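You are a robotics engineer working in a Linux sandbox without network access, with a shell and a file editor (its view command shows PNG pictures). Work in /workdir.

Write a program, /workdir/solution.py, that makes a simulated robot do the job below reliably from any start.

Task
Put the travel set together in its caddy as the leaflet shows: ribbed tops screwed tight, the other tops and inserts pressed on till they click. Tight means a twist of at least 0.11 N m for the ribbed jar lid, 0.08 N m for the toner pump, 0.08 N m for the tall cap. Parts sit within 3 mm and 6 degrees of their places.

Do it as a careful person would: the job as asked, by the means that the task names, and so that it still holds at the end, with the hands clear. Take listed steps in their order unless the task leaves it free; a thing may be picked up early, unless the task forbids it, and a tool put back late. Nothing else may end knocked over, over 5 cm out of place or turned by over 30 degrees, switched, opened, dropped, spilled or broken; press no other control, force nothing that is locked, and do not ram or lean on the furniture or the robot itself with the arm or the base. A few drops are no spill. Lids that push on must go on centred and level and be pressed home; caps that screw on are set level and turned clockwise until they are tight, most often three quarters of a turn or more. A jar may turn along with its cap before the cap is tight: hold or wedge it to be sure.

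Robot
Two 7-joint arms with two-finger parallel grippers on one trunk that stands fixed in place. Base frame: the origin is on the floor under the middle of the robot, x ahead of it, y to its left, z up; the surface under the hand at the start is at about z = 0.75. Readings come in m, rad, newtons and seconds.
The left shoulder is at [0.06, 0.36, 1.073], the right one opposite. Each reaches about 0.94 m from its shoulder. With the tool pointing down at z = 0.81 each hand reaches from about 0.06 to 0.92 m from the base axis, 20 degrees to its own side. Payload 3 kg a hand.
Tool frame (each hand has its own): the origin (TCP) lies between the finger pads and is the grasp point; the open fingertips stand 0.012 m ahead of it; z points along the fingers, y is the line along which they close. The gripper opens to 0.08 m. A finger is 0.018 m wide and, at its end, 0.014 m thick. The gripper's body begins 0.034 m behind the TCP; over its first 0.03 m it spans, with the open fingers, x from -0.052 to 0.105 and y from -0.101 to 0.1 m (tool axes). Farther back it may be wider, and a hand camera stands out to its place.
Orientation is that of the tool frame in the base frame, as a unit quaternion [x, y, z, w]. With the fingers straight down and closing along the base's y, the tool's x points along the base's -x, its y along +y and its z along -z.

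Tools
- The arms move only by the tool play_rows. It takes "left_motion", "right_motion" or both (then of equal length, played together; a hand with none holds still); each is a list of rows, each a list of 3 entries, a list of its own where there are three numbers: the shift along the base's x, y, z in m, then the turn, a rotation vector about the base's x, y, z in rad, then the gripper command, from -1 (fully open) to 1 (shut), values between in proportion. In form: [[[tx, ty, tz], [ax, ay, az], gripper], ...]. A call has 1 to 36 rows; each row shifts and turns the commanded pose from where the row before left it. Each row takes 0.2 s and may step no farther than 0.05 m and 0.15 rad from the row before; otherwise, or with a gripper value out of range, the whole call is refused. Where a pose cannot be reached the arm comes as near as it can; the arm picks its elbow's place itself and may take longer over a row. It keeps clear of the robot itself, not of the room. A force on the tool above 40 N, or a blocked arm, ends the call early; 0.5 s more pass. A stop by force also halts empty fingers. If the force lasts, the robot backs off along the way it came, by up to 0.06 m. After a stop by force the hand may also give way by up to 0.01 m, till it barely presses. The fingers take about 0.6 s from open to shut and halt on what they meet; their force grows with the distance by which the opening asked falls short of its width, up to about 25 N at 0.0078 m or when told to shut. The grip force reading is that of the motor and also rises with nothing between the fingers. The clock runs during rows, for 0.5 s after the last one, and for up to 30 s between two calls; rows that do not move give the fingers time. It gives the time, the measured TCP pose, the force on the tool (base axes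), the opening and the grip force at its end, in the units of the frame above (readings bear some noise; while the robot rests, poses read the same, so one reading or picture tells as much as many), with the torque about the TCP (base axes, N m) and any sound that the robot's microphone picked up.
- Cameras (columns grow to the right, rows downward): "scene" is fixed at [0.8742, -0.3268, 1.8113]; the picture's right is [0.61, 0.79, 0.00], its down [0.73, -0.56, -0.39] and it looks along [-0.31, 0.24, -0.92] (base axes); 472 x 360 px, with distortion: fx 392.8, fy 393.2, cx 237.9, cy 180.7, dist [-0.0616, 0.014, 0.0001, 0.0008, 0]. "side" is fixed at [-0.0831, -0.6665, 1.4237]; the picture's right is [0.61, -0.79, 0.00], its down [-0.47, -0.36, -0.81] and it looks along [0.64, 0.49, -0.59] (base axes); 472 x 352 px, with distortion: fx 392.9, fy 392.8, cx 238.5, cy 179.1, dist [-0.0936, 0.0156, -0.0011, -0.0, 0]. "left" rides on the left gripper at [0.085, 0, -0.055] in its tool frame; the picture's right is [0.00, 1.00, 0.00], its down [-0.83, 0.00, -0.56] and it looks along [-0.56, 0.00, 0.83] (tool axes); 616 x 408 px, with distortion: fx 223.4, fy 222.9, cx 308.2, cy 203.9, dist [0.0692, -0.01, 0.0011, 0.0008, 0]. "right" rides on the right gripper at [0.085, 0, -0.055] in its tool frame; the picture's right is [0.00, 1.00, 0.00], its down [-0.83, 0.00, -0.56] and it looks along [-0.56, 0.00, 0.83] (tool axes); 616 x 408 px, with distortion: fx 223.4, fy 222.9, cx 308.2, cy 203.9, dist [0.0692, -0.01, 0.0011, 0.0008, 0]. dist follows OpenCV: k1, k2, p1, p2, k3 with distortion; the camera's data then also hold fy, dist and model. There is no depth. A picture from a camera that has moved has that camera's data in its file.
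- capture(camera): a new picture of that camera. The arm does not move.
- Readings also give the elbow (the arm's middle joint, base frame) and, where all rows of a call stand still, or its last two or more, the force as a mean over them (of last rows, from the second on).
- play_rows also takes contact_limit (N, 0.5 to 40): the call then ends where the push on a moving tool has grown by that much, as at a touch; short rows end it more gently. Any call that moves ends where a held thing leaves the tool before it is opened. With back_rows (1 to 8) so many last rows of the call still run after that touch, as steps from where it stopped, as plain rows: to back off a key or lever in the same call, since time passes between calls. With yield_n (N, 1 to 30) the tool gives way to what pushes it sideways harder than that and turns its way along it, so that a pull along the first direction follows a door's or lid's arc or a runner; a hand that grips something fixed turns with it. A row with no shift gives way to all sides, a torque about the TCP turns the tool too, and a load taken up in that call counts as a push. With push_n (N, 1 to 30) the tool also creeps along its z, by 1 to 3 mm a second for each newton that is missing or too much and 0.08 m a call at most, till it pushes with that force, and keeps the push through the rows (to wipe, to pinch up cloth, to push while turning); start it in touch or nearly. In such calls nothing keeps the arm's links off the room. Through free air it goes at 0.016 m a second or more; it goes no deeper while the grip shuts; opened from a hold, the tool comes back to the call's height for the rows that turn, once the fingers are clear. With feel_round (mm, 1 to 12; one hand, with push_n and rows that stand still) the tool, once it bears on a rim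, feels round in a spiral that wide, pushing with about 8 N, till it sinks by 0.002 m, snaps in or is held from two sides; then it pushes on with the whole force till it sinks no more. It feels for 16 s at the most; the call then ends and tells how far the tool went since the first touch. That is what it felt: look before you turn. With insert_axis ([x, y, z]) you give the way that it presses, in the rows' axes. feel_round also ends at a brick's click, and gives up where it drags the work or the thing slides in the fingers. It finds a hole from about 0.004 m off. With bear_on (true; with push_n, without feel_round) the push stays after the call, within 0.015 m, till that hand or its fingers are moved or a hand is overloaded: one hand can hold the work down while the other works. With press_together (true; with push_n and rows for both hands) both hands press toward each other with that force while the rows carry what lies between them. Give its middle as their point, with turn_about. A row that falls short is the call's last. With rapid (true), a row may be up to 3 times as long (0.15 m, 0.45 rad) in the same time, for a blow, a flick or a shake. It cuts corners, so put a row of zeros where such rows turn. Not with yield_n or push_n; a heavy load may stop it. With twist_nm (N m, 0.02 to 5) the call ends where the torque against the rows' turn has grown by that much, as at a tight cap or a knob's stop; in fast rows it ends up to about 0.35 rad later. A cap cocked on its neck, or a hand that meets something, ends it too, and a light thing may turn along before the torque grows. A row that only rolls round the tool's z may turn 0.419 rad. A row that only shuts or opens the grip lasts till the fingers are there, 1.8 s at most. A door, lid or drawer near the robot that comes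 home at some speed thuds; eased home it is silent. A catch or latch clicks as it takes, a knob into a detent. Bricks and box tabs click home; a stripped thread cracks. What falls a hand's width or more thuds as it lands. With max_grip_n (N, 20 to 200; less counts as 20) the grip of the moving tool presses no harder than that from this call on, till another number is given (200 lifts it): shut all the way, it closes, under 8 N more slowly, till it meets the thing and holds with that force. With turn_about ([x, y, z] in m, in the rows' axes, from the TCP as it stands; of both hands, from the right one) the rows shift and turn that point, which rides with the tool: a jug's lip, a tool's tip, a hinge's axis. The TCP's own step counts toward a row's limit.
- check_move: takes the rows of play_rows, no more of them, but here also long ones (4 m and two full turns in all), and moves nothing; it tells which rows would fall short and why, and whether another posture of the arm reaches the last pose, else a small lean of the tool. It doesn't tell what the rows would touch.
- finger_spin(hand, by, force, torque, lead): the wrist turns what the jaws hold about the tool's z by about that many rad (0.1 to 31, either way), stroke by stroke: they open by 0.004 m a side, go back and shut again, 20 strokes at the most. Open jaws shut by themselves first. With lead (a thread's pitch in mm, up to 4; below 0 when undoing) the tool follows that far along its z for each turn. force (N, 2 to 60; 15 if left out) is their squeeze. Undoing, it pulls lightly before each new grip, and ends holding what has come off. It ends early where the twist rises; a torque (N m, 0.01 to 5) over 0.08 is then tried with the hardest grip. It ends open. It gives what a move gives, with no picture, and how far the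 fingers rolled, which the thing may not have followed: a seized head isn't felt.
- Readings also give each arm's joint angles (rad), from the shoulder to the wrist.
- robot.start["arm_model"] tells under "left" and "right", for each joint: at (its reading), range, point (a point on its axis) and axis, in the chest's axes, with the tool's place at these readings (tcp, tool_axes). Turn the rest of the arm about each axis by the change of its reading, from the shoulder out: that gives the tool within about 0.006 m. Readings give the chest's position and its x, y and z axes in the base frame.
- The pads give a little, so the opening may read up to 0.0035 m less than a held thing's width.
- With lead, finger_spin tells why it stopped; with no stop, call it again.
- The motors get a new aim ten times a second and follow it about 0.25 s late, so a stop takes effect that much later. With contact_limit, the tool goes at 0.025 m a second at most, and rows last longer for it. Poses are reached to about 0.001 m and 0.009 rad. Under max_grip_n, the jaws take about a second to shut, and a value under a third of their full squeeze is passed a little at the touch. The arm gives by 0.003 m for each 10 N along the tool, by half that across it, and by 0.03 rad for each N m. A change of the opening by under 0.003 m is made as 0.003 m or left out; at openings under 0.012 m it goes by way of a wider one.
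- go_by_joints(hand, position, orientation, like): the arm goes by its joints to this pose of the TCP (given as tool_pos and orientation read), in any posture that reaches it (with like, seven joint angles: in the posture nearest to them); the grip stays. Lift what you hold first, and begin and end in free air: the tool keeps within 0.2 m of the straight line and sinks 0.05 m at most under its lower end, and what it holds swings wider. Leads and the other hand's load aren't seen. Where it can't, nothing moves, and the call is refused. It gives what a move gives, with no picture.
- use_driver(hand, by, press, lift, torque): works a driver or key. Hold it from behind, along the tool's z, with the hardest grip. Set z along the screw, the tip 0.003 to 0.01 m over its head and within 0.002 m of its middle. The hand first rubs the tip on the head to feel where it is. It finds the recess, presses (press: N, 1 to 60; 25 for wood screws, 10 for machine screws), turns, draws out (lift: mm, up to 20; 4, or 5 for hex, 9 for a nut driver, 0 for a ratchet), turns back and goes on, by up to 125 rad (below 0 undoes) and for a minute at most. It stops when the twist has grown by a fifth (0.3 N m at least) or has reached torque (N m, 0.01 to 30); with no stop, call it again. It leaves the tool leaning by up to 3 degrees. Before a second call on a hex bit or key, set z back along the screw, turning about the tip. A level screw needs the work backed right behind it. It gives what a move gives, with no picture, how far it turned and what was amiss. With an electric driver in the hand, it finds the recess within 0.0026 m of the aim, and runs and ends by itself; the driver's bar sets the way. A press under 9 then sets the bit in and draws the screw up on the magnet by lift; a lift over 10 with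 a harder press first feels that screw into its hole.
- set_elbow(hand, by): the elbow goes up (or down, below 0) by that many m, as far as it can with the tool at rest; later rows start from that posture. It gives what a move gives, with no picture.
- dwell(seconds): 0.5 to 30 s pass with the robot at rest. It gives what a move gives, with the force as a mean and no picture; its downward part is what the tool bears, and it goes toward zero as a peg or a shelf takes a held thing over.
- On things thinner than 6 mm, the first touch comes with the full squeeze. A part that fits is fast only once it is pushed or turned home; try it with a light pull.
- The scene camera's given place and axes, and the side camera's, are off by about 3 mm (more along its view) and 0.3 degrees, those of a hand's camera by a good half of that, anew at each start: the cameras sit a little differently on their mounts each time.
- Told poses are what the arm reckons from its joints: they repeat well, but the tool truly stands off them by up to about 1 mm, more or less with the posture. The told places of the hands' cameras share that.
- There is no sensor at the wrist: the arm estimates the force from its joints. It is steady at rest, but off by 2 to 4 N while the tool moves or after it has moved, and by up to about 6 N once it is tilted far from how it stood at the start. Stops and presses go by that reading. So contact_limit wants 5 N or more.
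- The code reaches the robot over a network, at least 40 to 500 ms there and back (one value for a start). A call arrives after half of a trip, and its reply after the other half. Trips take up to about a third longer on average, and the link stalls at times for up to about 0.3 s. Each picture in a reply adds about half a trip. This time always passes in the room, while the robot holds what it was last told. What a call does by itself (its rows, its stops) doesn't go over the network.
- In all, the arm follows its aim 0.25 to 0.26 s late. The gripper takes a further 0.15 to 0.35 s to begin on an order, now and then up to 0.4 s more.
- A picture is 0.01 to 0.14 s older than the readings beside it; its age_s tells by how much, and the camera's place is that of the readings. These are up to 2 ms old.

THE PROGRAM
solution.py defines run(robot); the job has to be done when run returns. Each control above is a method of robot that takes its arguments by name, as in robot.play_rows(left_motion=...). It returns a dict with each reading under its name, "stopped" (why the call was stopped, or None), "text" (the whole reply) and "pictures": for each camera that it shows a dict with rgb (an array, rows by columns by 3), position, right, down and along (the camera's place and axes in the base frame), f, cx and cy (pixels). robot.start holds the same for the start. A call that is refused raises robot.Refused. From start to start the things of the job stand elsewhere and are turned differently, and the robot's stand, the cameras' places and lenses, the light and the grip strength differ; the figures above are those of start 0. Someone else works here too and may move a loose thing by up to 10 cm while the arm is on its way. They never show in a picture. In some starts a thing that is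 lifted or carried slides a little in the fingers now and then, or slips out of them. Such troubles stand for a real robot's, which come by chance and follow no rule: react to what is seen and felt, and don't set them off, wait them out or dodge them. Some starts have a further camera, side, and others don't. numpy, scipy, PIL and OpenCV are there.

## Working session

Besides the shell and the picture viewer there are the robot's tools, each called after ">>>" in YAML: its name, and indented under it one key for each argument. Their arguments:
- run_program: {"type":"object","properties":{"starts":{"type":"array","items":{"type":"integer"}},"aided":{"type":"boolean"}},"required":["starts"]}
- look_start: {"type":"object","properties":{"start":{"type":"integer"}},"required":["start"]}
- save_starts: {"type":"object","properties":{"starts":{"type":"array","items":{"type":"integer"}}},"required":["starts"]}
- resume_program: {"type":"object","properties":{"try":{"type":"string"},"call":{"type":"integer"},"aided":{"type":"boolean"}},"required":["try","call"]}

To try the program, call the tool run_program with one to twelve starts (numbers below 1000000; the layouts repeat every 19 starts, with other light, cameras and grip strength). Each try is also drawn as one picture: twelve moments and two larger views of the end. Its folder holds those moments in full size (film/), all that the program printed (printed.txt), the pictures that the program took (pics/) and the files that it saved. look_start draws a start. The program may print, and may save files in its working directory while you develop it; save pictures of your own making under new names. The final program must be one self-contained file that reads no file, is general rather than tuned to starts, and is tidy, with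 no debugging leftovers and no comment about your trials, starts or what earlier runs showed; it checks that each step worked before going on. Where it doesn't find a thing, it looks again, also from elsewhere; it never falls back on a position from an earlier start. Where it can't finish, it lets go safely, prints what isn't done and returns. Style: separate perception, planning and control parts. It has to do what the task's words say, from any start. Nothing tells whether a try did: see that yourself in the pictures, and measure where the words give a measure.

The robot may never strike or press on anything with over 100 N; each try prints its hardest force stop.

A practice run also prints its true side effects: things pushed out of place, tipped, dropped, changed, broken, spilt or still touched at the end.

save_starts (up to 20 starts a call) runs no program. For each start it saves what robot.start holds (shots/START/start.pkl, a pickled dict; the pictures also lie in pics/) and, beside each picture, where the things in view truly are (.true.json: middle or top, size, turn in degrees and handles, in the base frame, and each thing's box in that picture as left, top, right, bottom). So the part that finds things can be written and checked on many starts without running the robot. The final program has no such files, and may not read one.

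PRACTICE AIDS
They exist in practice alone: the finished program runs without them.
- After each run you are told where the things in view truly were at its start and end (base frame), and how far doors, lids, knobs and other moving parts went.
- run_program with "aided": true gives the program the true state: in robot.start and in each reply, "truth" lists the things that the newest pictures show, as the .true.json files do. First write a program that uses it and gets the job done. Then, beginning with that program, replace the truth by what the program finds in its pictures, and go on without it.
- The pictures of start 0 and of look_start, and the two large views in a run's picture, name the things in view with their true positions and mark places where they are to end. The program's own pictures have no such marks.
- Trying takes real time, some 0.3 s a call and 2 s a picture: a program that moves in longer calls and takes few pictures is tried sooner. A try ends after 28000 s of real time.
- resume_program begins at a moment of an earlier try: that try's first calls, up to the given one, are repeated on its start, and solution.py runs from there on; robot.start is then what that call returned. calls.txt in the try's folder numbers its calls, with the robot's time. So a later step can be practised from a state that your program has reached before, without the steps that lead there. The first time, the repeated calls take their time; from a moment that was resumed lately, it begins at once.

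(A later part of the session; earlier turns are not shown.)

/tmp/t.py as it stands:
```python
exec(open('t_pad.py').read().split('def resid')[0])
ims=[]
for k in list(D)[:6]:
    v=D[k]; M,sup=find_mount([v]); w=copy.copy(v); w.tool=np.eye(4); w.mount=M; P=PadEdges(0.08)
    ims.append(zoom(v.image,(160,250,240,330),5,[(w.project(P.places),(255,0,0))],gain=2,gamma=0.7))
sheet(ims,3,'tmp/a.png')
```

```bash
cd /workdir && cat src/e2*.py
```

```text
OVERVIEWS = {"right": [(0.34, -0.32), (0.5, -0.25)], "left": [(0.34, 0.24), (0.5, 0.15)]}
ROUND_A_MAT = [(-0.1, 0.13), (0.07, 0.1), (0.07, -0.1), (-0.1, -0.1), (-0.06, -0.26)]
ROUND_A_SPOT = [(-0.09, 0.08), (0.05, 0.0), (-0.09, -0.08)]
RIGHT_MAT_PARTS = {"roller ball", "talc shaker", "brush handle", "tall cap", "sifter", "brush head", "talc cap", "wide cover"}
ATTEMPTS = 14
STROKES = 140


class Assembler:
    """Does the job part by part, with one arm at work and the other parked."""

    def __init__(self, robot):
        chest = pose(np.array(robot.start["chest axes"]).T, robot.start["chest position"])
        self.arms = {hand: Arm(robot, hand) for hand in HANDS}
        self.scene = Scene()
        self.observer = Observer(self.scene)
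        self.planner = Planner(self.scene, {hand: Kinematics(robot.start["arm_model"][hand], chest) for hand in HANDS})

    # Getting about

    def go(self, arm, goal, bound_for=None):
        """Takes a hand to a pose, over the things on the table, in a posture that suits the pose it is bound for."""
        route = self.planner.route(arm.hand, arm.posture, arm.aim, goal, arm.boxes, bound_for)
        if route is None:
            raise Setback(f"there is no way for the {arm.hand} hand")
        arm.parked = False
        if arm.move(*route.first) and route.posture is not None:
            self.swing(arm, route.posture, route.then[0])
            arm.move(*route.then)
        if arm.stopped or np.linalg.norm(arm.tool[:3, 3] - goal[:3, 3]) > 10 * MM:
            arm.move(raised(arm.aim, 0.03))
            raise Setback(f"the {arm.hand} hand did not get through")

    def swing(self, arm, posture, goal, splits=2):
        """Goes by the joints, in several parts if the robot finds no way for the whole."""
        if arm.swing(goal, posture):
            return
        if not splits:
            raise Setback(f"the {arm.hand} arm cannot change its posture")
        halfway = (arm.posture + posture) / 2
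        self.swing(arm, halfway, self.planner.kinematics[arm.hand].tools(halfway)[0], splits - 1)
        self.swing(arm, posture, goal, splits - 1)

    def park(self, arm):
        if not arm.parked:
            self.go(arm, PARKED[arm.hand])
            arm.parked = True

    def use(self, hand):
        """The arm of that hand, once the other one is out of its way."""
        self.park(self.arms[HANDS[hand == "left"]])
        return self.arms[hand]

    def nearest_first(self, place):
        return sorted(HANDS, key=lambda hand: np.linalg.norm(self.planner.kinematics[hand].points[0] - place))

    # Looking

    def look_from(self, arm, goal, bound_for=None):
        self.go(arm, goal, bound_for)
        return arm.look()

    def look_around(self, arm, centre, places):
        """Pictures from above the places, which are given from a centre, outward being the hand's own side."""
        views, centre = [], np.array([*centre[:2], TABLE])
        for ahead, outward in places:
            offset = np.array([ahead, outward if arm.hand == "left" else -outward, 0])
            goal = self.planner.viewpoint(arm.hand, arm.posture, centre + offset + 0.24 * UP, centre + offset * [0, 0.7, 0])
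            if goal is not None:
                views.append(self.look_from(arm, goal))
        return views

    def inspect(self, arm, name, tool, hover, target, opening):
        """On the way to a tool pose, two pictures of a target: from aside, and from the hover pose with that opening."""
        aside = self.planner.second_view(arm.hand, hover, target, np.vstack([arm.boxes, hull(opening)]), tool)
        first = self.look_from(arm, aside, tool)
        arm.opening = opening
        views = [first, self.look_from(arm, hover, tool)]
        self.observer.check_neighbours(views, name)
        return views

    def overview(self):
        """Finds the fixtures roughly, from high above, and returns each hand's pictures."""
        views = {hand: [] for hand in HANDS}
        for attempt in range(2):
            for hand, places in OVERVIEWS.items():
                arm, axes = self.use(hand), pointing_down(0, 10 * DEG)
                views[hand].append(self.look_from(arm, pose(axes, np.array([*places[attempt], 1.17]) - axes @ CAMERA_MOUNT[:3, 3])))
                arm.calibrate(views[hand])
            if self.observer.find_fixtures(views["left"] + views["right"]):
                return views
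        raise Setback("the caddy, the mats or the leaflet are not to be seen")

    def survey(self):
        """Finds everything on the table. Each part is looked for round its usual mat first."""
        views = self.overview()
        for hand in HANDS:
            views[hand] += self.look_around(self.use(hand), self.scene.poses[f"{hand} mat"][:3, 3], ROUND_A_MAT)
            self.arms[hand].calibrate(views[hand])
        self.observer.find_fixtures(views["left"] + views["right"])
        for hand, (_, mat) in zip(HANDS, self.scene.mats):
            names = [name for name in STEPS if (name in RIGHT_MAT_PARTS) == (hand == "right")]
            self.observer.find_parts(names, views[hand], mat[:3, 3], 0.25)
        return True

    def search(self, name):
        """Looks for a missing part: first where it was last seen, then over both mats."""
        place = self.scene.missing[name]
        near, far = self.nearest_first(place)
        rounds = [(near, place, ROUND_A_SPOT, 0.2), *((hand, self.scene.poses[f"{hand} mat"][:3, 3], ROUND_A_MAT, 0.35) for hand in (near, far))]
        for hand, centre, places, reach in rounds:
            views = self.look_around(self.use(hand), centre, places)
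            if views:
                self.observer.check_neighbours(views)
                self.observer.find_parts(list(self.scene.missing), views, centre, reach)
            if name in self.scene.poses:
                return
        del self.scene.missing[name]

    def look_into(self, name):
        """Looks at a lying cap from both ends to see which of them is open."""
        T = self.scene.poses[name]
        heart, axis = apply(T, SHAPES[name].heart), level(heading(T[:3, 2]))
        arm, views = self.use(self.nearest_first(heart)[0]), []
        for way in (-1, 1):
            goal = self.planner.viewpoint(arm.hand, arm.posture, heart + way * 0.11 * axis + 0.14 * UP, heart)
            if goal is not None:
                views.append(self.look_from(arm, goal))
        if views and self.observer.confirm(name, views):
            self.observer.orient(name, views)

    # Picking and placing

    def approach(self, plan, opening):
        """Brings a hand to a part as planned, if a close look shows the part where it was thought to be.

        Returns the arm and the tool pose, adjusted to what was seen."""
        arm, name, shape = self.use(plan.hand), plan.name, SHAPES[plan.name]
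        expected = self.scene.poses[name]
        views = self.inspect(arm, name, plan.tool, backed_off(plan.tool, standoff(name)), apply(expected, shape.heart), opening)
        if not self.observer.confirm(name, views) or self.scene.missing:
            raise Setback(f"the {', '.join(self.scene.missing)} has been moved")
        tool = self.scene.poses[name] @ inverse(expected) @ plan.tool
        if apart(shape, self.scene.poses[name], expected) > 12 * MM or not self.planner.still_fits(name, tool, opening):
            raise Setback(f"the {name} is not quite where it seemed to be")
        self.planner.tried.append(tool)
        arm.move(backed_off(tool, standoff(name)), tool, contact_limit=TOUCH + 1)
        if np.linalg.norm(arm.tool[:3, 3] - tool[:3, 3]) > 3 * MM:
            arm.move(backed_off(tool, standoff(name)))
            raise Setback(f"the fingers met something on their way to the {name}")
        return arm, tool

    def pick(self, plan):
        """Takes a part up, and returns the arm that holds it."""
        name, opening = plan.name, self.planner.opening(plan.name, plan.tool, plan.grip.width)
        arm, tool = self.approach(plan, opening)
        if not arm.hold(name, plan.grip.displaced(inverse(arm.tool) @ tool)):
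            arm.set_opening(opening)
            arm.move(backed_off(tool, standoff(name)))
            raise Setback(f"the fingers did not get hold of the {name}")
        lift = self.planner.lift(name, self.scene.poses[name])
        del self.scene.poses[name]
        arm.move(raised(arm.aim, lift), step=0.015)
        return arm

    def shove(self, plan):
        """Pushes a part along. It then has to be found anew."""
        arm, tool = self.approach(plan, 0.0)
        arm.move(shifted(tool, plan.shift), step=4 * MM, contact_limit=TOUCH + 3)
        clear = shifted(arm.aim, -4 * MM * unit(plan.shift))
        self.scene.lose(plan.name, apply(self.scene.poses[plan.name], SHAPES[plan.name].heart) + clear[:3, 3] - tool[:3, 3])
        arm.move(clear, backed_off(clear, standoff(plan.name)), step=0.025)

    def release_pose(self, arm, goals):
        tool = self.planner.release(arm.hand, arm.posture, arm.load, arm.grip, goals)
        if tool is None:
            raise Setback(f"the {arm.load} cannot be brought to its place as it is held")
        return tool

    def check_grip(self, arm, view):
        arm.grip = Grip(self.observer.grip_seen(arm.load, arm.grip.pose, view), arm.grip.width)

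    def leave(self, arm, name, T):
        """Lets go of a part, which then has that pose, draws the hand back and feels whether it has clung to a pad."""
        width = arm.grip.width
        self.scene.put(name, T)
        for tries_left in (2, 1, 0):
            arm.let_go(self.planner.opening(name, arm.tool, width, WIDE_PLAY))
            start = arm.aim
            arm.move(backed_off(start, standoff(name)), step=0.025)
            if not (tries_left and arm.meets(width)):
                break
            arm.move(start, contact_limit=TOUCH)

    def set_down(self, arm, goals):
        """Stands or lays the held part on the table."""
        name = arm.load
        for _ in range(2):
            grip, tool = arm.grip.pose, self.release_pose(arm, goals)
            self.check_grip(arm, self.look_from(arm, raised(tool, 0.03), tool))
            if turn_between(arm.grip.pose, grip) < 4 * DEG:
                break
        T = tool @ grip
        tool = shifted(tool, T[:3, 3] - (tool @ arm.grip.pose)[:3, 3])
        arm.move(raised(tool, 8 * MM), contact_limit=TOUCH)
        if not arm.stopped:
            arm.move(raised(tool, -MM), step=1.5 * MM, contact_limit=TOUCH)
        if tilt_of(T) < 30 * DEG:
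            T = upright(T)
            T[2, 3] = floor_under(T[:3, 3], self.scene.mats)
        self.leave(arm, name, T)

    def find_socket(self, arm, kind):
        """Hovers over the socket of the held part, measures both, and returns the tool pose that seats the part."""
        name, shape = arm.load, SHAPES[arm.load]
        for _ in range(4):
            grip, depth = arm.grip.pose, self.scene.depth(name, kind)
            tool = self.release_pose(arm, self.planner.socket(name, kind))
            expected = tool @ grip
            views = self.inspect(arm, name, tool, raised(tool, depth + 0.02), expected[:3, 3] + depth * UP, 0.0)
            self.check_grip(arm, views[-1])
            if self.observer.follow_socket(name, kind, views):
                if turn_between(arm.grip.pose, grip) < 6 * DEG:
                    return aligned(shape, self.scene.socket(name, kind), expected) @ inverse(arm.grip.pose)
            elif kind != "stand":
                self.observer.find_caddy(self.look_around(arm, expected[:3, 3], ROUND_A_SPOT) or views)
        for part in self.scene.stack(name) * (kind != "stand"):
            self.scene.lose(part, self.scene.poses[part][:3, 3])
        raise Setback(f"the place for the {name} is not to be seen")

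    def feel_in(self, arm, rest, overrun, tolerance, spread):
        """Lowers the held part to its rest, and tells how far short of that it stopped.

        While it stops on a rim, it is set down again a little to each side in turn."""
        for way in (None, 0, 180, 60, 240, 120, 300):
            goal = rest if way is None else shifted(rest, spread * level(heading(rest[:3, 0]) + way * DEG))
            if way is not None:
                above = raised(arm.aim, 1.5 * MM + max(GIVE * arm.force[2], 0))
                arm.move(above, raised(goal, above[2, 3] - goal[2, 3]))
            arm.move(raised(goal, -overrun), step=(2.5 if arm.aim[2, 3] > rest[2, 3] + 0.03 else 1.5) * MM, contact_limit=TOUCH)
            short = arm.tool[2, 3] - rest[2, 3]
            if arm.clicked or short < tolerance:
                break
        return short

    def insert(self, arm, kind):
        """Brings the held part into its socket until it rests there, on its catch or on its thread.

        Returns the height of the TCP at which the part is right home."""
        name, step = arm.load, STEPS[arm.load]
        travel, fit = (step.travel, step.fit) if kind == "seat" else (8 * MM, "loose")
        for spread in (0.9 * MM, 1.7 * MM, 1.2 * MM):
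            tool, depth = self.find_socket(arm, kind), self.scene.depth(name, kind)
            arm.move(raised(tool, depth + 0.02), raised(tool, depth + 5 * MM), step=0.015)
            arm.clicked = False
            overrun, tolerance = (MM, 0.35 * (depth - travel)) if fit == "loose" else (3 * MM, min(2 * MM, (depth - travel) / 2))
            short = self.feel_in(arm, raised(tool, travel), overrun, tolerance, spread)
            if fit == "click" and short >= tolerance:
                arm.press((12, 18), max(tool[2, 3], arm.tool[2, 3] - travel) - MM)
            if arm.clicked or short < tolerance:
                return tool[2, 3]
            arm.move(raised(arm.aim, tool[2, 3] + depth + 0.015 - arm.aim[2, 3]), step=0.015)
        raise Setback(f"the {name} does not go in")

    # Making fast

    def click_on(self, arm, name, home):
        """Presses a part home, first in the grip and then with the shut fingertips, and tells whether it clicked."""
        seat = self.scene.seat(name)
        arm.press((12, 19, 25), home - MM)
        self.leave(arm, name, seat)
        if not arm.clicked:
            tips = apply(seat, [0, 0, SHAPES[name].height]) + 12 * MM * UP
            arm.set_opening(0.0)
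            arm.move(pose(pointing_down(heading(-arm.tool[:3, 0])), tips + (STEPS[name].travel + 6 * MM) * UP), step=0.02)
            arm.press((25, 34), tips[2] - MM)
            arm.move(raised(arm.aim, 0.035))
        return arm.clicked

    def grip_seated(self, arm, name, foot):
        """Grips a cap in the caddy whose foot is at that place."""
        tool, width = pose(pointing_down(heading(-arm.aim[:3, 0])), foot + STEPS[name].hold * UP), STEPS[name].width
        if arm.width < width:
            arm.set_opening(self.planner.opening(name, tool, width))
        arm.move(raised(tool, max(arm.aim[2, 3] - tool[2, 3], 0)), tool, contact_limit=TOUCH + 1)
        if not arm.hold(name, standing_grips(name, True)[0]):
            arm.set_opening(width + FINGER_PLAY)
            arm.move(raised(arm.aim, standoff(name)), step=0.025)
            self.scene.lose(name, foot)
            raise Setback(f"the fingers lost the {name}")

    def regrip(self, arm, name, foot, back):
        """Opens the fingers round a cap, turns them back by an angle and grips it again. Returns the angle reached."""
        arm.let_go(self.planner.opening(name, arm.tool, arm.grip.width, WIDE_PLAY))
        arm.set_opening(arm.grip.width + FINGER_PLAY)
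        back = arm.twist(back, foot, 0.14)
        self.grip_seated(arm, name, foot)
        return back

    def screw_on(self, arm, name, run):
        """Turns a cap clockwise, briskly for the run and then in short steps, and tells whether it came tight.

        A push keeps the caddy from turning along, and a round bottle until its thread is at its end."""
        step, seat = STEPS[name], self.scene.seat(name)
        thread, axis, square = 2 * np.pi * step.turns, seat[:3, 3], SHAPES[step.onto].square
        stride, options = (10 * DEG, dict(push_n=12, max_grip_n=24)) if square else (30 * DEG, dict(push_n=16))
        ahead, behind = self.planner.turning_range(arm.hand, arm.posture, arm.tool, name)
        turned, feel = 0.0, ThreadFeel()
        for _ in range(STROKES):
            if feel.tight or turned > 2 * thread + np.pi:
                break
            if ahead < stride * (1 if feel.height else 2):
                foot = axis + step.travel * max(1 - turned / thread, 0) * UP
                back = self.regrip(arm, name, foot, min(behind, max(run - turned, 0) + 20 * stride))
                ahead, behind, feel.height = ahead + back, behind - back, None
            if turned < run - stride:
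                done = -arm.twist(-min(ahead, run - turned), axis, 0.14, push_n=7, twist_nm=0.3)
                run = run * (not arm.stopped)
            else:
                done = -arm.twist(-min(ahead, stride), axis, 0.09, **options)
                feel.note(done, arm.tool[2, 3], arm.torque[2], square)
            turned, ahead, behind = turned + done, ahead - done, behind + done
        self.leave(arm, name, seat)
        return feel.tight

    def square_up(self, arm, name):
        """Turns a square bottle back to the middle of its well's play, by its cap."""
        for _ in range(3):
            bottle, seat = self.scene.poses[STEPS[name].onto], self.scene.seat(name)
            askew = wrapped(heading(bottle[:3, 0]) - heading(self.scene.poses["caddy"][:3, 0]), np.pi / 2)
            if abs(askew) < 2 * DEG:
                break
            self.grip_seated(arm, name, seat[:3, 3])
            arm.twist(-askew, seat[:3, 3], 0.03)
            self.leave(arm, name, seat)
            self.observer.follow_socket(name, "seat", [arm.look()])

    def look_at_seat(self, arm, name):
        """Looks at a part that has been put on its seat, if need be from a second side. Notes where it is."""
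        hover, views = arm.aim, [arm.look()]
        self.observer.measure_seated(name, views)
        if not self.scene.on_seat(name):
            aside = self.planner.second_view(arm.hand, hover, self.scene.seat(name)[:3, 3], arm.boxes)
            self.observer.measure_seated(name, [*views, self.look_from(arm, aside)])
            self.go(arm, hover)

    def screw_home(self, arm, name):
        """Screws a cap on, and once more if it is then seen to stand too high. Tells whether it came tight."""
        tight = self.screw_on(arm, name, 2 * np.pi * STEPS[name].turns - 35 * DEG)
        self.look_at_seat(arm, name)
        if self.scene.on_socket(name) and not self.scene.on_seat(name):
            self.grip_seated(arm, name, self.scene.poses[name][:3, 3])
            tight = self.screw_on(arm, name, 0)
        return tight and (name in self.scene.missing or self.scene.on_socket(name))

    def fasten(self, arm, name, home):
        """Lets the inserted part go or makes it fast. It counts as placed if it is heard, felt or seen to be so."""
        scene, step = self.scene, STEPS[name]
        if step.fit == "screw":
            sure = self.screw_home(arm, name)
        elif step.fit == "click":
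            sure = self.click_on(arm, name, home)
            if not sure:
                self.look_at_seat(arm, name)
        else:
            self.leave(arm, name, scene.seat(name))
            self.look_at_seat(arm, name)
            sure = scene.on_seat(name)
        if not sure:
            if step.fit == "loose" or not scene.on_socket(name):
                raise Setback(f"the {name} is not in its place")
            scene.doubtful.append(name)
        if step.onto != "caddy":
            scene.put(name, scene.seat(name))
        scene.placed.append(name)
        if step.fit == "screw" and SHAPES[step.onto].square:
            self.square_up(arm, name)

    # The job

    def deliver(self, arm, goals):
        """Takes the held part to one of the goals."""
        name, kind = arm.load, goals.kind
        if kind == "floor":
            self.set_down(arm, goals)
        elif kind == "seat":
            self.fasten(arm, name, self.insert(arm, kind))
        else:
            self.insert(arm, kind)
            self.leave(arm, name, self.scene.socket(name, kind))

    def put_aside(self, arm, urgency):
        """Frees a hand. The part is put where it can well be taken anew; failing that, anywhere."""
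        name = arm.load
        as_held = self.planner.rests_as_held(name, (arm.aim @ arm.grip.pose)[:3, :3])
        for goals in itertools.chain(self.planner.rests(name) if urgency < 2 else (), [as_held] * (urgency < 3)):
            if self.planner.release(arm.hand, arm.posture, name, arm.grip, goals) is not None:
                return self.deliver(arm, goals)
        start = arm.aim
        arm.move(raised(start, TABLE - start[2, 3]), step=5 * MM, contact_limit=TOUCH)
        self.scene.lose(name, arm.tool[:3, 3])
        arm.let_go(min(arm.grip.width + FINGER_PLAY, 0.08))
        arm.move(start)

    def free_hands(self):
        for arm, urgency in itertools.product(self.arms.values(), range(4)):
            if arm.load:
                self.attempt(self.put_aside, arm, urgency)

    def attempt(self, action, *arguments):
        """Does something that may meet with a setback, and returns its result, or None after a setback."""
        try:
            return action(*arguments)
        except Setback as setback:
            print(f"Setback: {setback}.")
            if isinstance(setback, Slip):
                self.scene.lose(setback.name, setback.place)

    def advance(self, name):
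        """Does the next thing on the way to placing a part, and tells whether there is nothing left to try."""
        scene = self.scene
        while scene.missing:
            self.search(next(iter(scene.missing)))
        plan = name in scene.poses and STEPS[name].onto in ("caddy", *scene.placed) and self.planner.next_move(name)
        if not plan:
            return True
        if SHAPES[plan.name].bore and lies(scene.poses[plan.name]) and plan.name not in scene.oriented:
            self.look_into(plan.name)
        elif isinstance(plan, Shove):
            self.shove(plan)
        else:
            self.deliver(self.pick(plan), plan.goals)
        return False

    def place(self, name):
        """Works on a part until it is in place, or there is nothing left to try."""
        if name not in self.scene.poses and name not in self.scene.missing:
            self.scene.lose(name, self.scene.poses["right mat" if name in RIGHT_MAT_PARTS else "left mat"][:3, 3])
        for _ in range(ATTEMPTS):
            stuck = self.attempt(self.advance, name)
            self.free_hands()
            if stuck or name in self.scene.placed:
                break

    def work(self):
        """Places the parts in the leaflet's order, and then comes back to those that gave trouble."""
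        if any(self.attempt(self.survey) for _ in range(2)):
            for _, (name, step) in itertools.product(range(3), STEPS.items()):
                if name not in self.scene.placed and step.onto in ("caddy", *self.scene.placed):
                    self.place(name)

    def finish(self):
        """Lets go of what is still held, takes the hands away and reports."""
        self.free_hands()
        for arm in self.arms.values():
            self.attempt(self.park, arm)
        left_over = [name for name in STEPS if name not in self.scene.placed]
        if left_over:
            print(f"Not done: {', '.join(left_over)}.")
        if self.scene.doubtful:
            print(f"In place, but not sure to be fast: {', '.join(self.scene.doubtful)}.")
        if not left_over and not self.scene.doubtful:
            print("The travel set is complete.")


def run(robot):
    assembler = Assembler(robot)
    try:
        assembler.work()
    finally:
        assembler.finish()
```

```bash
cd /workdir && cat t_mock.py; cat mock_all.sh; cat drawscene.py; cat logv.py; cat summ.py; cat z_dev.py; cat ed.py; cat lib.py
```

```text
"""Control flow and routes against a kinematic mock of the robot; perception is replaced by the stored survey."""
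from lib import *
use('a_','b1','b2','b3','b4','b5','c1','c2','c3','c4','c5','c6','d1','d2','e1','e2')
import types
class Refused(Exception): pass
class Fake:
    Refused=Refused
    def __init__(s,start):
        s.start=start; s.K={h:Kinematics(start['arm_model'][h],pose(np.array(start['chest axes']).T,start['chest position'])) for h in HANDS}
        s.q={h:np.array(start[h+'_joint angles']) for h in HANDS}; s.w={h:0.08 for h in HANDS}; s.held={h:0 for h in HANDS}; s.t=0; s.pics=0; s.jumps=0; s.turned=0; s.bad=[]
        s.start={**start,**s.reply()}
    def reply(s,**k):
        o=dict(stopped=None,time_s=s.t)
        for h in HANDS:
            T=s.K[h].tools(s.q[h])[0]; o.update({h+'_tool_pos':T[:3,3],h+'_orientation':Rotation.from_matrix(T[:3,:3]).as_quat(),h+'_joint angles':s.q[h],h+'_wrist_force':[0,0,0],h+'_width':s.w[h],h+'_torque':[0,0,0],h+'_grasp_force':25})
        return {**o,**k}
    def play_rows(s,**k):
        h='left' if 'left_motion' in k else 'right'; rows=k[h+'_motion']; assert 1<=len(rows)<=36; T=s.K[h].tools(s.q[h])[0]; extra={}; s.t+=0.8
        for d,w,g in rows:
            assert np.linalg.norm(d)<=0.05 and np.linalg.norm(w)<=0.15 and -1<=g<=1,(d,w,g)
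            T=pose(turn(w)@T[:3,:3],T[:3,3]+d); (q,),(ok,)=s.K[h].solve(T,s.q[h],False,8); s.q[h]=q; s.t+=max(0.2,np.linalg.norm(d)/0.025*('contact_limit' in k))
            if not ok: s.bad.append('unreach %s %s %s %s'%(h,T[:3,3].round(2),q.round(2),[x for x in k if 'motion' not in x]))
            if g<1: s.held[h]=0
            s.w[h]=max(0.04*(1-g),s.held[h])
            if 'push_n' in k:
                s.turned-=w[2]
                if s.turned>2*np.pi*STEPS[s.job.arms[h].load].turns: extra[h+'_torque']=[0,0,0.5]
        if k.get('contact_limit',0)>10: extra['heard']='snap'; s.turned=0
        if k.get('contact_limit',0)==TOUCH: s.turned=0
        return s.reply(**extra)
    def go_by_joints(s,hand,position,orientation,like):
        (q,),(ok,)=s.K[hand].solve(pose(Rotation.from_quat(orientation).as_matrix(),position),np.array(like),False,20)
        if not ok: raise Refused()
        s.t+=0.8+2*np.abs(q-s.q[hand]).max(); s.q[hand]=q; s.jumps+=1; return s.reply()
def sim(s,D=None,quiet=False):
    D=D or {n:v[0] for n,v in pickle.load(open(f'tmp/det{s}.pkl','rb')).items()}; R=Fake(pickle.load(open(f'shots/{s%19}/start.pkl','rb'))); J=R.job=Assembler(R); S=J.scene; out=[]; t0=time.time()
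    def look(a): R.pics+=1; R.t+=0.5; return types.SimpleNamespace(eye=apply(a.tool,CAMERA_MOUNT[:3,3]))
    hold=Arm.hold
    def held(a,name,grip): R.held[a.hand]=grip.width; return hold(a,name,grip)
    for a in J.arms.values(): a.look=types.MethodType(look,a); a.calibrate=lambda v:None; a.hold=types.MethodType(held,a)
    def fixtures(v): S.poses.update({n:D[n] for n in FIXTURES}); S.table,S.bare=pickle.load(open(f'tmp/bare{s}.pkl','rb')); return True
    def parts(names,views,c,r):
        if len(views)<6: out.append('%d views'%len(views))
        for n in names: S.put(n,D[n])
    O=J.observer; O.find_fixtures=fixtures; O.find_parts=parts; O.confirm=O.follow_socket=lambda *a:True; O.check_neighbours=lambda *a:None; O.orient=lambda n,v:S.oriented.add(n); O.grip_seen=lambda n,held,v:held; O.measure_seated=lambda n,v:S.put(n,S.seat(n))
    pick,deliver=J.pick,J.deliver; now={}
    def pick_(p):
        now.update(p=p,a=tilt_of(S.poses[p.name]),start=S.poses[p.name][:3,3],room=J.planner.room(p.tool[None],hull(p.grip.width+FINGER_PLAY,standoff(p.name)),(p.name,))[0],t=R.t); return pick(p)
    def deliver_(arm,goals):
        deliver(arm,goals); p=now['p']
        if goals.kind!='seat': out.append('%s:%s %.0f>%.0f%s w%.0f %.0fcm'%(p.name,p.hand[0],now['a']/DEG,tilt_of(S.poses[p.name])/DEG,goals.kind[0],p.grip.width*1000,100*np.linalg.norm(S.poses[p.name][:3,3]-now['start'])))
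        if now['room']<2*MM: out.append('tight %s %.1f'%(p.name,now['room']*1000))
        if R.t-now['t']>90: out.append('slow %s %.0f'%(p.name,R.t-now['t']))
    J.pick,J.deliver=pick_,deliver_; globals()['print']=lambda *a,**k: out.append(' '.join(map(str,a)).upper())
    try: J.work(); J.finish()
    except Setback as x: out.append('STOP %s'%x)
    finally: del globals()['print']
    left=[n for n in STEPS if n not in S.placed]
    print(s,'cpu %.0f t %.0f pics %d jumps %d'%(time.time()-t0,R.t,R.pics,R.jumps),'LEFT %s'%left if left else '',R.bad[:1] or '',' | '.join(out),flush=True)
if __name__=='__main__':
    for s in (list(map(int,sys.argv[1:])) or STARTS): sim(s)
export OMP_NUM_THREADS=1 OPENBLAS_NUM_THREADS=1
(python t_mock.py 0 2 3 4 5 7 9 10 11 12 > tmp/o1 2>&1 &  python t_mock.py 13 14 15 16 17 18 20 25 27 > tmp/o2 2>&1; wait); cat tmp/o1 tmp/o2 | cut -c1-520
from logv import *
def draw(S,centre=None,half=0.2,k=2200,tools=(),extra=()):
    c=np.array(centre[:2]); n=int(2*half*k); im=np.full((n,n,3),(200,160,90),np.uint8)
    px=lambda P:np.round(np.c_[-(P[:,1]-c[1]),-(P[:,0]-c[0])]*k+n/2).astype(np.int32)
    for name,T in sorted(S.poses.items(),key=lambda x:not x[0].endswith('mat')):
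        P=apply(T,SHAPES[name].cloud)
        if name.endswith('mat'): cv2.fillConvexPoly(im,cv2.convexHull(px(P)),(90,105,110)); continue
        for p,z in sorted(zip(map(tuple,px(P)),P[:,2]),key=lambda x:x[1]):
            g=int(np.clip((z-TABLE)/0.1*255,0,255)); cv2.circle(im,(int(p[0]),int(p[1])),3 if name in STEPS else 5,(g,60,255-g),-1)
        cv2.putText(im,name,tuple(map(int,px(T[None,:3,3])[0])),0,0.4,(255,255,255))
    for T,w in tools:
        for lo,hi in gripper_boxes(w):
            P=apply(T,np.array(list(itertools.product(*zip(lo,hi))))); cv2.polylines(im,[cv2.convexHull(px(P))],True,(0,255,0))
    for name,T in extra: cv2.polylines(im,[cv2.convexHull(px(apply(T,SHAPES[name].cloud)))],True,(255,255,0))
    return im
def planner_of(R,S):
    st=pickle.load(open('shots/%d/start.pkl'%(int(R.dir.split('start')[-1])%19),'rb')); chest=pose(np.array(st['chest axes']).T,st['chest position'])
    return Planner(S,{h:Kinematics(st['arm_model'][h],chest) for h in HANDS})
from lib import *
use('a_','b1','b2','b3','b4','b5','c1','c2','c3','c4','c5','c6','d1','d2')
def rundir(r):
    if '_' in str(r):
        a,b=str(r).split('_'); return f'/workdir/runs/{int(a):03d}_start{b}'
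    return glob.glob(f'/workdir/runs/{int(r):03d}_start*')[0]
class Run:
    def __init__(s,r):
        s.dir=rundir(r); s.D=pickle.load(open(s.dir+'/log.pkl','rb')); s.log=s.D['log']
        fs=sorted((f for f in glob.glob(s.dir+'/pics/*.png') if int(f.split('/')[-1].split('_')[0])>0),key=lambda f:int(f.split('/')[-1].split('_')[0])); cs=[e['call'] for e in s.log if e['op']=='call' and e['name']=='capture']
        s.files=dict(zip(cs,fs[-len(cs):]))
    def view(s,v):
        _,i,h,op,tool,mount,gain,load=v; f=s.files[i]
        w=View(loadpic(f),h,op,mount,load and (SHAPES[load[0]],load[1])); w.tool=tool; w.gain=gain; w.index=i; return w
    def scene(s,e):
        S=Scene(); S.poses=dict(e['before']); S.placed=list(e['placed']); S.table=s.D['table']; S.bare=s.D['bare']; return S
    def ops(s,*names): return [e for e in s.log if e['op'] in names]
def tru(e,n):
    for t in e.get('truth') or []:
        if TRUE_NAME.get(t['name'],t['name'])==n: return t
def err(e,n,T):
    t=tru(e,n)
    if T is None: return 'none'
    c=apply(T,SHAPES[n].middle)
    return ('e=%s tilt %.0f/%d'%(((c-t['centre'])*1000).round(1),tilt_of(T)/DEG,t['tilt'])) if t else 'p=%s tilt %.0f'%((c*1000).round(),tilt_of(T)/DEG)
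def tool_of(o,h): return pose(Rotation.from_quat(o[h+'_orientation']).as_matrix(),o[h+'_tool_pos'])
def callstr(e):
    k=e['k']; o=e.get('reply')
    if o is None: return 'REFUSED %s %s'%(e['name'],e.get('refused'))
    if e['name']=='capture': return '%d capture'%e['call']
    h=k.get('hand') or ('left' if 'left_motion' in k else 'right'); T=tool_of(o,h); r=k.get(h+'_motion',[])
    return '%d t%.0f %s %s n%d d=%s %s-> %s yaw %.0f lean %.1f F=%s Mz %.2f w%.1f g%.0f %s %s'%(e['call'],o['time_s'],e['name'][:4],h[0],len(r),(np.sum([x[0] for x in r],0)*1000).round(1) if r else '',' '.join('%s=%s'%(a[:5],b) for a,b in k.items() if a in('contact_limit','push_n','twist_nm')),(T[:3,3]*1000).round(1),heading(-T[:3,0])/DEG,lean_of(T)/DEG,np.round(o[h+'_wrist_force']).astype(int),o[h+'_torque'][2],o[h+'_width']*1000,o[h+'_grasp_force'],(o['stopped'] or '')[:40],o.get('heard',''))
def line(e):
    op,a=e['op'],e.get('args'); r=e.get('result'); x=' ERR '+e['error'][:90] if 'error' in e else ''
    if op=='call': return '      '+callstr(e)
    head='%s t%.0f %s'%(e['call'],e['t'] or 0,op)
    if op=='confirm': n=a[0]; return '%s %s %s: %s -> %s'%(head,n,r,err(e,n,e['before'].get(n)),err(e,n,e['after'].get(n)))
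    if op=='next_move': return '%s %s -> %s cpu %.0f'%(head,a[0],r and '%s %s lean %.0f w%.0f %s'%(r[1],r[2],lean_of(r[3])/DEG,r[5]*1000,r[6]),e['cpu'])
    if op=='grip_seen': return '%s %s d=%s rot %.1f'%(head,a[0],((r-a[1])[:3,3]*1000).round(1),turn_between(r,a[1])/DEG)
    if op=='follow_socket':
        ch={n:((e['after'][n]-T)[:3,3]*1000).round(1) for n,T in e['before'].items() if n in('caddy','pump stand',carriers(a[0])[-1]) and n in e['after'] and differ(T,e['after'][n])}
        return '%s %s %s %s'%(head,a[0],r,' '.join('%s %s %s'%(n,d,err(e,n,e['after'][n])[:24] if tru(e,n) else '') for n,d in ch.items()))
    if op=='measure_seated': return '%s %s %s'%(head,a[0],err(e,a[0],e['after'].get(a[0])))
    if op=='print': return '%s %s'%(head,a[0])
    if op=='feel_in': return '%s short %s tol %.1f calls %d'%(head,r is not None and round(r*1000,1),a[3]*1000,e['call1']-e['call'])
    if op=='find_parts': return '%s %s'%(head,' | '.join('%s %s'%(n,err(e,n,e['after'].get(n))) for n in a[0] if len(a[0])<5 or n not in e['after'] or (tru(e,n) and np.abs(apply(e['after'][n],SHAPES[n].middle)-tru(e,n)['centre']).max()>0.003)))
    if op=='check_neighbours':
        gone=set(e['before'])-set(e['after']); return '%s %s'%(head,gone) if gone else None
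    if op in('pick','find_socket','place','leave') and not x: return None
    return '%s %s %s%s (%.0fs)'%(head,[b for b in a if isinstance(b,str)],r if isinstance(r,(bool,np.bool_)) else '',x,(e['t1'] or 0)-(e['t'] or 0))
if __name__=='__main__':
    R=Run(sys.argv[1]); lo,hi=(map(int,sys.argv[2:4]) if len(sys.argv)>3 else (0,1e9)); calls=len(sys.argv)>4
    for e in R.log:
        if lo<=(e.get('call') or lo)<=hi and (e['op']!='call' or calls or ('refused' in e and len(sys.argv)<4)):
            l=line(e)
            if l: print(l)
from logv import *
def true_turn(R,e):
    n=e['args'][1]; b=STEPS[n].onto; later=[c['reply'] for c in R.log if c['op']=='call' and c.get('call',0)>e['call1'] and 'reply' in c and c['name']=='capture' and tru(c['reply'],n) and tru(c['reply'],b)]
    if not later or not tru(e,n) or not tru(e,b): return '?'
    d=(tru(e,n)['yaw']-tru(e,b)['yaw'])-(tru(later[-1],n)['yaw']-tru(later[-1],b)['yaw']); full=360*STEPS[n].turns
    return '%.0f z%.0f'%(full+(d-full+180)%360-180,1000*tru(later[-1],n)['centre'][2])
def summary(r):
    R=Run(r); out=[]
    for e in R.log:
        op,a,res=e['op'],e.get('args'),e.get('result')
        if op=='call':
            o=e.get('reply')
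            if o is None: out.append('REFUSED '+e['name'])
            elif o.get('heard') not in (None,'','snap') : out.append('%d heard %s'%(e['call'],o['heard']))
            elif o.get('stopped') and not any(k in e['k'] for k in ('contact_limit','twist_nm')): out.append('%d STOP %s'%(e['call'],o['stopped'][:70]))
        elif op=='print' and 'complete' not in a[0]: out.append('%s %s'%(e['call'],a[0] if 'CRASH' in a[0] else a[0][:90]))
        elif op=='feel_in' and (e['call1']-e['call']>2 or (res is not None and abs(res)>0.0018)): out.append('%d feel %s short %s x%d'%(e['call'],name,res and round(res*1000,1),e['call1']-e['call']))
        elif op=='next_move':
            if res: name=res[1]
            if res is None or res[6]!='seat' or res[1]!=a[0]: out.append('%d plan %s: %s'%(e['call'],a[0],res and '%s %s w%.0f'%(res[1] if res[1]!=a[0] else '',res[6],res[5]*1000)))
        elif op=='grip_seen' and differ(res,a[1]): out.append(line(e))
        elif op=='click_on' and (not res or e['call1']-e['call']>6): out.append('%d click %s %s x%d'%(e['call'],a[1],res,e['call1']-e['call']))
        elif op=='screw_on':
            t=-sum(x[1][2] for c in R.log if c['op']=='call' and e['call']<c.get('call',0)<=e['call1'] and 'push_n' in c['k'] for k,v in c['k'].items() if 'motion' in k for x in v)/DEG
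            out.append('screw %s %s %.0f/%s'%(a[1].split()[1],bool(res),t,true_turn(R,e)))
        elif op=='follow_socket' and not res: out.append('%d unseen socket %s'%(e['call'],a[0]))
        elif op in('search','put_aside'): out.append('%d %s %s'%(e['call'],op,a))
        elif op=='leave' and e['call1']-e['call']>4: out.append('%d CLING %s'%(e['call'],a[1]))
        elif op=='find_parts':
            l=line(e).split('find_parts')[1].strip()
            if l: out.append('%d found %s'%(e['call'],l))
        elif op in('confirm','measure_seated'):
            T,t=e['after'].get(a[0]),tru(e,a[0])
            if T is None or (t and np.abs(apply(T,SHAPES[a[0]].middle)-t['centre']).max()>0.0022): out.append(line(e))
    g=max(max(e['reply'].get(h+'_grasp_force',0) for h in HANDS) for e in R.log if 'reply' in e)
    print('==',r,'grip %.0f:'%g,' | '.join(out))
if __name__=='__main__':
    for a in sys.argv[1:]:
        for r in ([a] if '_' in a else ['%s_%s'%(a,d.split('start')[-1]) for d in sorted(glob.glob('runs/%03d_start*'%int(a)))]): summary(r)


# ---- development only ----
import pickle, time, traceback, builtins
LOG, PICS, STATE = [], [0], {}
def print(*a):
    LOG.append(dict(op='print', t=STATE.get('t'), call=STATE.get('n'), args=(' '.join(map(str, a)),)))
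def _plain(x):
    if isinstance(x, View): return ('view', x.index, x.hand, x.opening, x.tool, x.mount, x.gain, x.load and (x.load_name, x.load[1]))
    if isinstance(x, Shape): return 'shape'
    if isinstance(x, (list, tuple)): return type(x)(_plain(v) for v in x)
    if isinstance(x, (Arm,)): return x.hand
    if isinstance(x, Transfer): return ('plan', x.name, x.hand, x.tool, x.grip.pose, x.grip.width, x.goals.kind)
    if isinstance(x, Goals): return x.kind
    if isinstance(x, Shove): return ('plan', x.name, x.hand, x.tool, x.shift, np.linalg.norm(x.shift), 'shove')
    if isinstance(x, Exception): return str(x)
    return x
def _wrap(cls, name, scene=True):
    f = getattr(cls, name)
    def g(self, *a, **k):
        S = self.scene; e = dict(op=name, t=STATE.get('t'), call=STATE.get('n'), args=_plain(a), before=dict(S.poses), placed=list(S.placed), truth=STATE.get('truth')); LOG.append(e); c = time.process_time()
        try:
            r = f(self, *a, **k); e['result'] = _plain(r); return r
        except Exception as x:
            e['error'] = repr(x); raise
        finally:
            e['after'] = dict(S.poses); e['cpu'] = time.process_time() - c; e['t1'] = STATE.get('t'); e['call1'] = STATE.get('n')
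    setattr(cls, name, g)
for _n in [n for n in vars(Observer) if not n.startswith('_') and n not in ('evidence', 'CLOSE', 'follow', 'follow_fixture', 'follow_caddy', 'find_part') and callable(getattr(Observer, n))]: _wrap(Observer, _n)
for _n in ('pick', 'insert', 'feel_in', 'set_down', 'click_on', 'screw_on', 'square_up', 'search', 'find_socket', 'place', 'survey', 'put_aside', 'shove', 'leave'):
    if hasattr(Assembler, _n): _wrap(Assembler, _n)
_wrap(Planner, 'next_move')
_look = Arm.look
def look(self):
    v = _look(self); v.index = STATE['n']; v.load_name = self.load; return v
Arm.look = look
class Recorder:
    def __init__(s, robot): s.r = robot; s.start = robot.start; s.Refused = robot.Refused; STATE['n'] = 0
    def __getattr__(s, name):
        def f(**k):
            e = dict(op='call', name=name, k=k); LOG.append(e)
            try: o = getattr(s.r, name)(**k)
            except s.Refused as x:
                e['refused'] = str(x); raise
            STATE['n'] += 1; STATE['t'] = o.get('time_s', STATE.get('t')); e['call'] = STATE['n']
            if o.get('truth'): STATE['truth'] = o['truth']
            e['reply'] = {a: b for a, b in o.items() if a not in ('pictures', 'arm_model')}
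            return o
        return f
_run, _init = run, Assembler.__init__
def init(self, robot): _init(self, robot); STATE['job'] = self
Assembler.__init__ = init
def run(robot):
    try: _run(Recorder(robot))
    except Exception: print('CRASH', traceback.format_exc())
    S = STATE['job'].scene; said = [e['args'][0] for e in LOG if e['op'] == 'print']
    builtins.print('t=%.0f cpu=%.0f setbacks=%d %s' % (STATE['t'], time.process_time(), sum(s.startswith('Setback') for s in said), ' '.join(s[:90] for s in said if not s.startswith('Setback'))))
    pickle.dump(dict(log=LOG, table=S.table, bare=S.bare), open('log.pkl', 'wb'))
import glob
def sub(prefix, old, new, count=1):
    f=glob.glob(f'/workdir/src/{prefix}*.py')[0]; s=open(f).read()
    assert s.count(old)>=1, (prefix, old[:60], 'not found')
    assert count!=1 or s.count(old)==1, (prefix, old[:60], s.count(old))
    open(f,'w').write(s.replace(old,new))
def between(prefix, first, nxt, new):
    """replaces from the text first up to (not including) the text nxt"""
    f=glob.glob(f'/workdir/src/{prefix}*.py')[0]; s=open(f).read()
    i=s.index(first); j=s.index(nxt,i+len(first)) if nxt else len(s)
    open(f,'w').write(s[:i]+new+s[j:])
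import sys,glob,json,pickle,time
def use(*names):
    g=sys._getframe(1).f_globals
    for n in names:
        f=glob.glob(f'/workdir/src/{n}*.py')[0]; exec(compile(open(f).read(),f,'exec'),g)
import numpy as np, cv2
np.set_printoptions(linewidth=200,suppress=True,precision=2)
from data import *
from lib_truth import truth
from dev import save,sheet
def loadpic(path):
    p=json.load(open(path[:-4]+'.json')); p['rgb']=cv2.imread(path)[...,::-1].copy(); return p
def zoom(img,box,k,marks=(),gain=1.0,gamma=1.0):
    x0,y0,x1,y1=box; M=np.array([[k,0,-x0*k+(k-1)/2],[0,k,-y0*k+(k-1)/2]],float)
    o=cv2.warpAffine(np.clip(255*(np.clip(img*gain,0,255)/255.)**gamma,0,255).astype(np.uint8),M,(int((x1-x0)*k),int((y1-y0)*k)),flags=cv2.INTER_CUBIC)
    for uv,col in marks:
        for u,v in uv@M[:,:2].T+M[:,2]: cv2.circle(o,(int(u*16),int(v*16)),14,col,-1,cv2.LINE_AA,4)
    return o
def truth_pose(t,S):
    import numpy as np
    T=np.eye(4); T[:3,3]=t['centre']; T[2,3]-=S.height/2
    a=np.radians(t.get('yaw',0) or 0); T[:2,:2]=[[np.cos(a),-np.sin(a)],[np.sin(a),np.cos(a)]]
    return T
def crop(v,P,half,size=300,marks=(),gain=1.0,gamma=0.8):
    c=v.project(np.array(P)); r=half*223/((np.array(P)-v.eye)@v.camera[:3,2])
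    im=zoom(v.image,(c[0]-r,c[1]-r,c[0]+r+1,c[1]+r+1),size/2/r,marks,gain,gamma)
    return im[:size,:size]
TRUE_NAME={'ribbed jar lid':'jar lid','travel caddy':'caddy'}
def truths(s):
    return {TRUE_NAME.get(n,n):t for n,t in truth(s%19).items()}
_views={}
def views(s,g,tags=('over','survey','calib')):
    if s not in _views:
        C=caps(s); out=[]
        for h in g['HANDS']:
            V=[g['View'](p,h,0.08) for hh,tag,o,p in C if hh==h and o[h+'_width']>0.07 and tag!='calib']
            M,sup=g['find_mount'](V)
            out+=[(tag,g['View'](p,h,o[h+'_width'],M)) for hh,tag,o,p in C if hh==h]
        _views[s]=out
    return [v for tag,v in _views[s] if tag in tags]
```

```bash
cd /workdir && cat t.py; echo ------; cat t2.py; ls -t tmp | head -20
```

```text
from ed import *
sub('a_','''def inverse(T):''','''def rigid(T):
    """The pose without the rounding errors that have gathered in its axes."""
    return pose(Rotation.from_matrix(T[:3, :3]).as_matrix(), T[:3, 3])


def inverse(T):''')
sub('c5','''SHAPES[name].middle) if name == "roller ball" else T
''','''SHAPES[name].middle) if name == "roller ball" else rigid(T)
''')
sub('c5','{name: motion @ self.poses[name] for name in names}','{name: rigid(motion @ self.poses[name]) for name in names}')
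sub('b5','Step("brush handle", "click", 45.5, 2, 31.8, 15)','Step("brush handle", "click", 45.5, 6.5, 31.2, 15)')
sub('b5','Step("roller bottle", "click", 57, 2, 25.8, 22)','Step("roller bottle", "click", 57, 5.5, 25.8, 22)')
between('c6','    def check_neighbours','    def seen_seated','''    def check_neighbours(self, views, but=None):
        """Notes the loose parts near the camera as missing if their places are seen to be empty."""
        evidence = self.evidence(views[-1:])
        for name in set(self.scene.loose) - {but}:
            heart = apply(self.scene.poses[name], SHAPES[name].heart)
            if np.linalg.norm(heart - views[-1].eye) < 0.3 and coverage(evidence, SHAPES[name], self.scene.poses[name]) < -0.7:
                self.scene.lose(name, heart)

    def follow(self, names, shape, prior, views, others, play):
        """Measures an upright thing that is about so near its prior pose, and moves those that ride on it along.

        Tells whether it was seen."""
        tie = stiffness([play, play, 0.7 * MM], [0.001, 0.001, 0.1])
        fits = [fit_pose(shape, prior, views, tie, others, reaches) for reaches in (self.CLOSE, self.CLOSE[3:])]
        fit = max(fits, key=lambda fit: fit.support - 0.05 * apart(shape, fit.pose, prior) / play)
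        seen = fit.support > 0.33 and fit.points > 20 and apart(shape, fit.pose, prior) < 4 * play
        if seen:
            self.scene.carry(names, fit.pose)
        return seen

    def follow_fixture(self, name, riders, floor, views):
        T = upright(self.scene.poses[name])
        return self.follow((name, *riders), SHAPES[name], raised(T, floor - T[2, 3]), views, self.scene.things((name,)), 3 * MM)

    def follow_caddy(self, views):
        return self.follow_fixture("caddy", self.scene.placed, TABLE, views)

    def follow_socket(self, name, kind, views):
        """Measures where the socket of a part is now, and tells whether it was seen."""
        scene, stack = self.scene, self.scene.stack(name)
        if kind == "stand":
            return self.follow_fixture("pump stand", (), MAT, views)
        if not self.follow_caddy(views) or not stack:
            return self.follow_caddy(views)
        prior = pose(upright(scene.poses[stack[0]])[:3, :3], scene.seat(stack[0])[:3, 3])
        return self.follow(stack, stacked(stack), prior, views, scene.things(stack), 1.2 * MM)

    def grip_seen(self, name, held, view):
        """The pose of a held part in the tool frame. It may have slid, or swung about the line between the pads."""
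        shape, close_up, bare = SHAPES[name], view.from_tool(), copy.copy(view)
        bare.load = None
        evidence = self.evidence([bare])
        votes, down = evidence.votes(shape), -view.tool[2, :3] * [1, 0, 1]

        def rated(T, swing):
            tie = stiffness([2 * MM, 0.2 * MM, 3 * MM], [0.003, swing, 0.003])
            fit = fit_pose(shape, T, [close_up], tie, (), (12, *self.CLOSE), pivot=inverse(T)[:3, 3])
            fit.pose = view.tool @ fit.pose
            return judged(evidence, shape, votes, fit)

        best = rated(held, 0.003)
        swings = [0] if name == "roller ball" else range(-75, 76, 15)
        fits = [rated(pose(turn([0, angle * DEG, 0]), slide * down) @ held, 0.15) for angle in swings for slide in (0, 7 * MM)]
        other = max(fits, key=lambda fit: fit.worth)
        self.debug = best, other
        if other.worth > best.worth + 0.2 and apart(shape, other.pose, view.tool @ held) > 3 * MM:
            best = other
        seen = inverse(view.tool) @ best.pose
        return seen if best.support > 0.3 and apart(shape, seen, held) > 1.3 * MM else held

''')
sub('c6','''        if not self.follow_caddy(views) or not stack:
            return self.follow_caddy(views)
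''','''        caddy_seen = self.follow_caddy(views)
        if not (stack and caddy_seen):
            return caddy_seen
''')
------
from ed import *
sub('e2','''        while stops < 2 and turned < thread + 110 * DEG:
            running = thread - 40 * DEG - turned
''','''        for _ in range(STROKES):
            if stops == 2 or turned > thread + 110 * DEG:
                break
            running = thread - 40 * DEG - turned
''')
sub('e2','''ATTEMPTS = 12
''','''ATTEMPTS = 14
STROKES = 40
''')
a.png
edit2.py
o2
o1
edit1.py
src_ctx8
src_ctx7
solution_029.py
src_ctx5
mock.txt
src_ctx4
worth12.pkl
det12.pkl
worth27.pkl
det27.pkl
worth11.pkl
det11.pkl
worth25.pkl
det25.pkl
worth10.pkl
```

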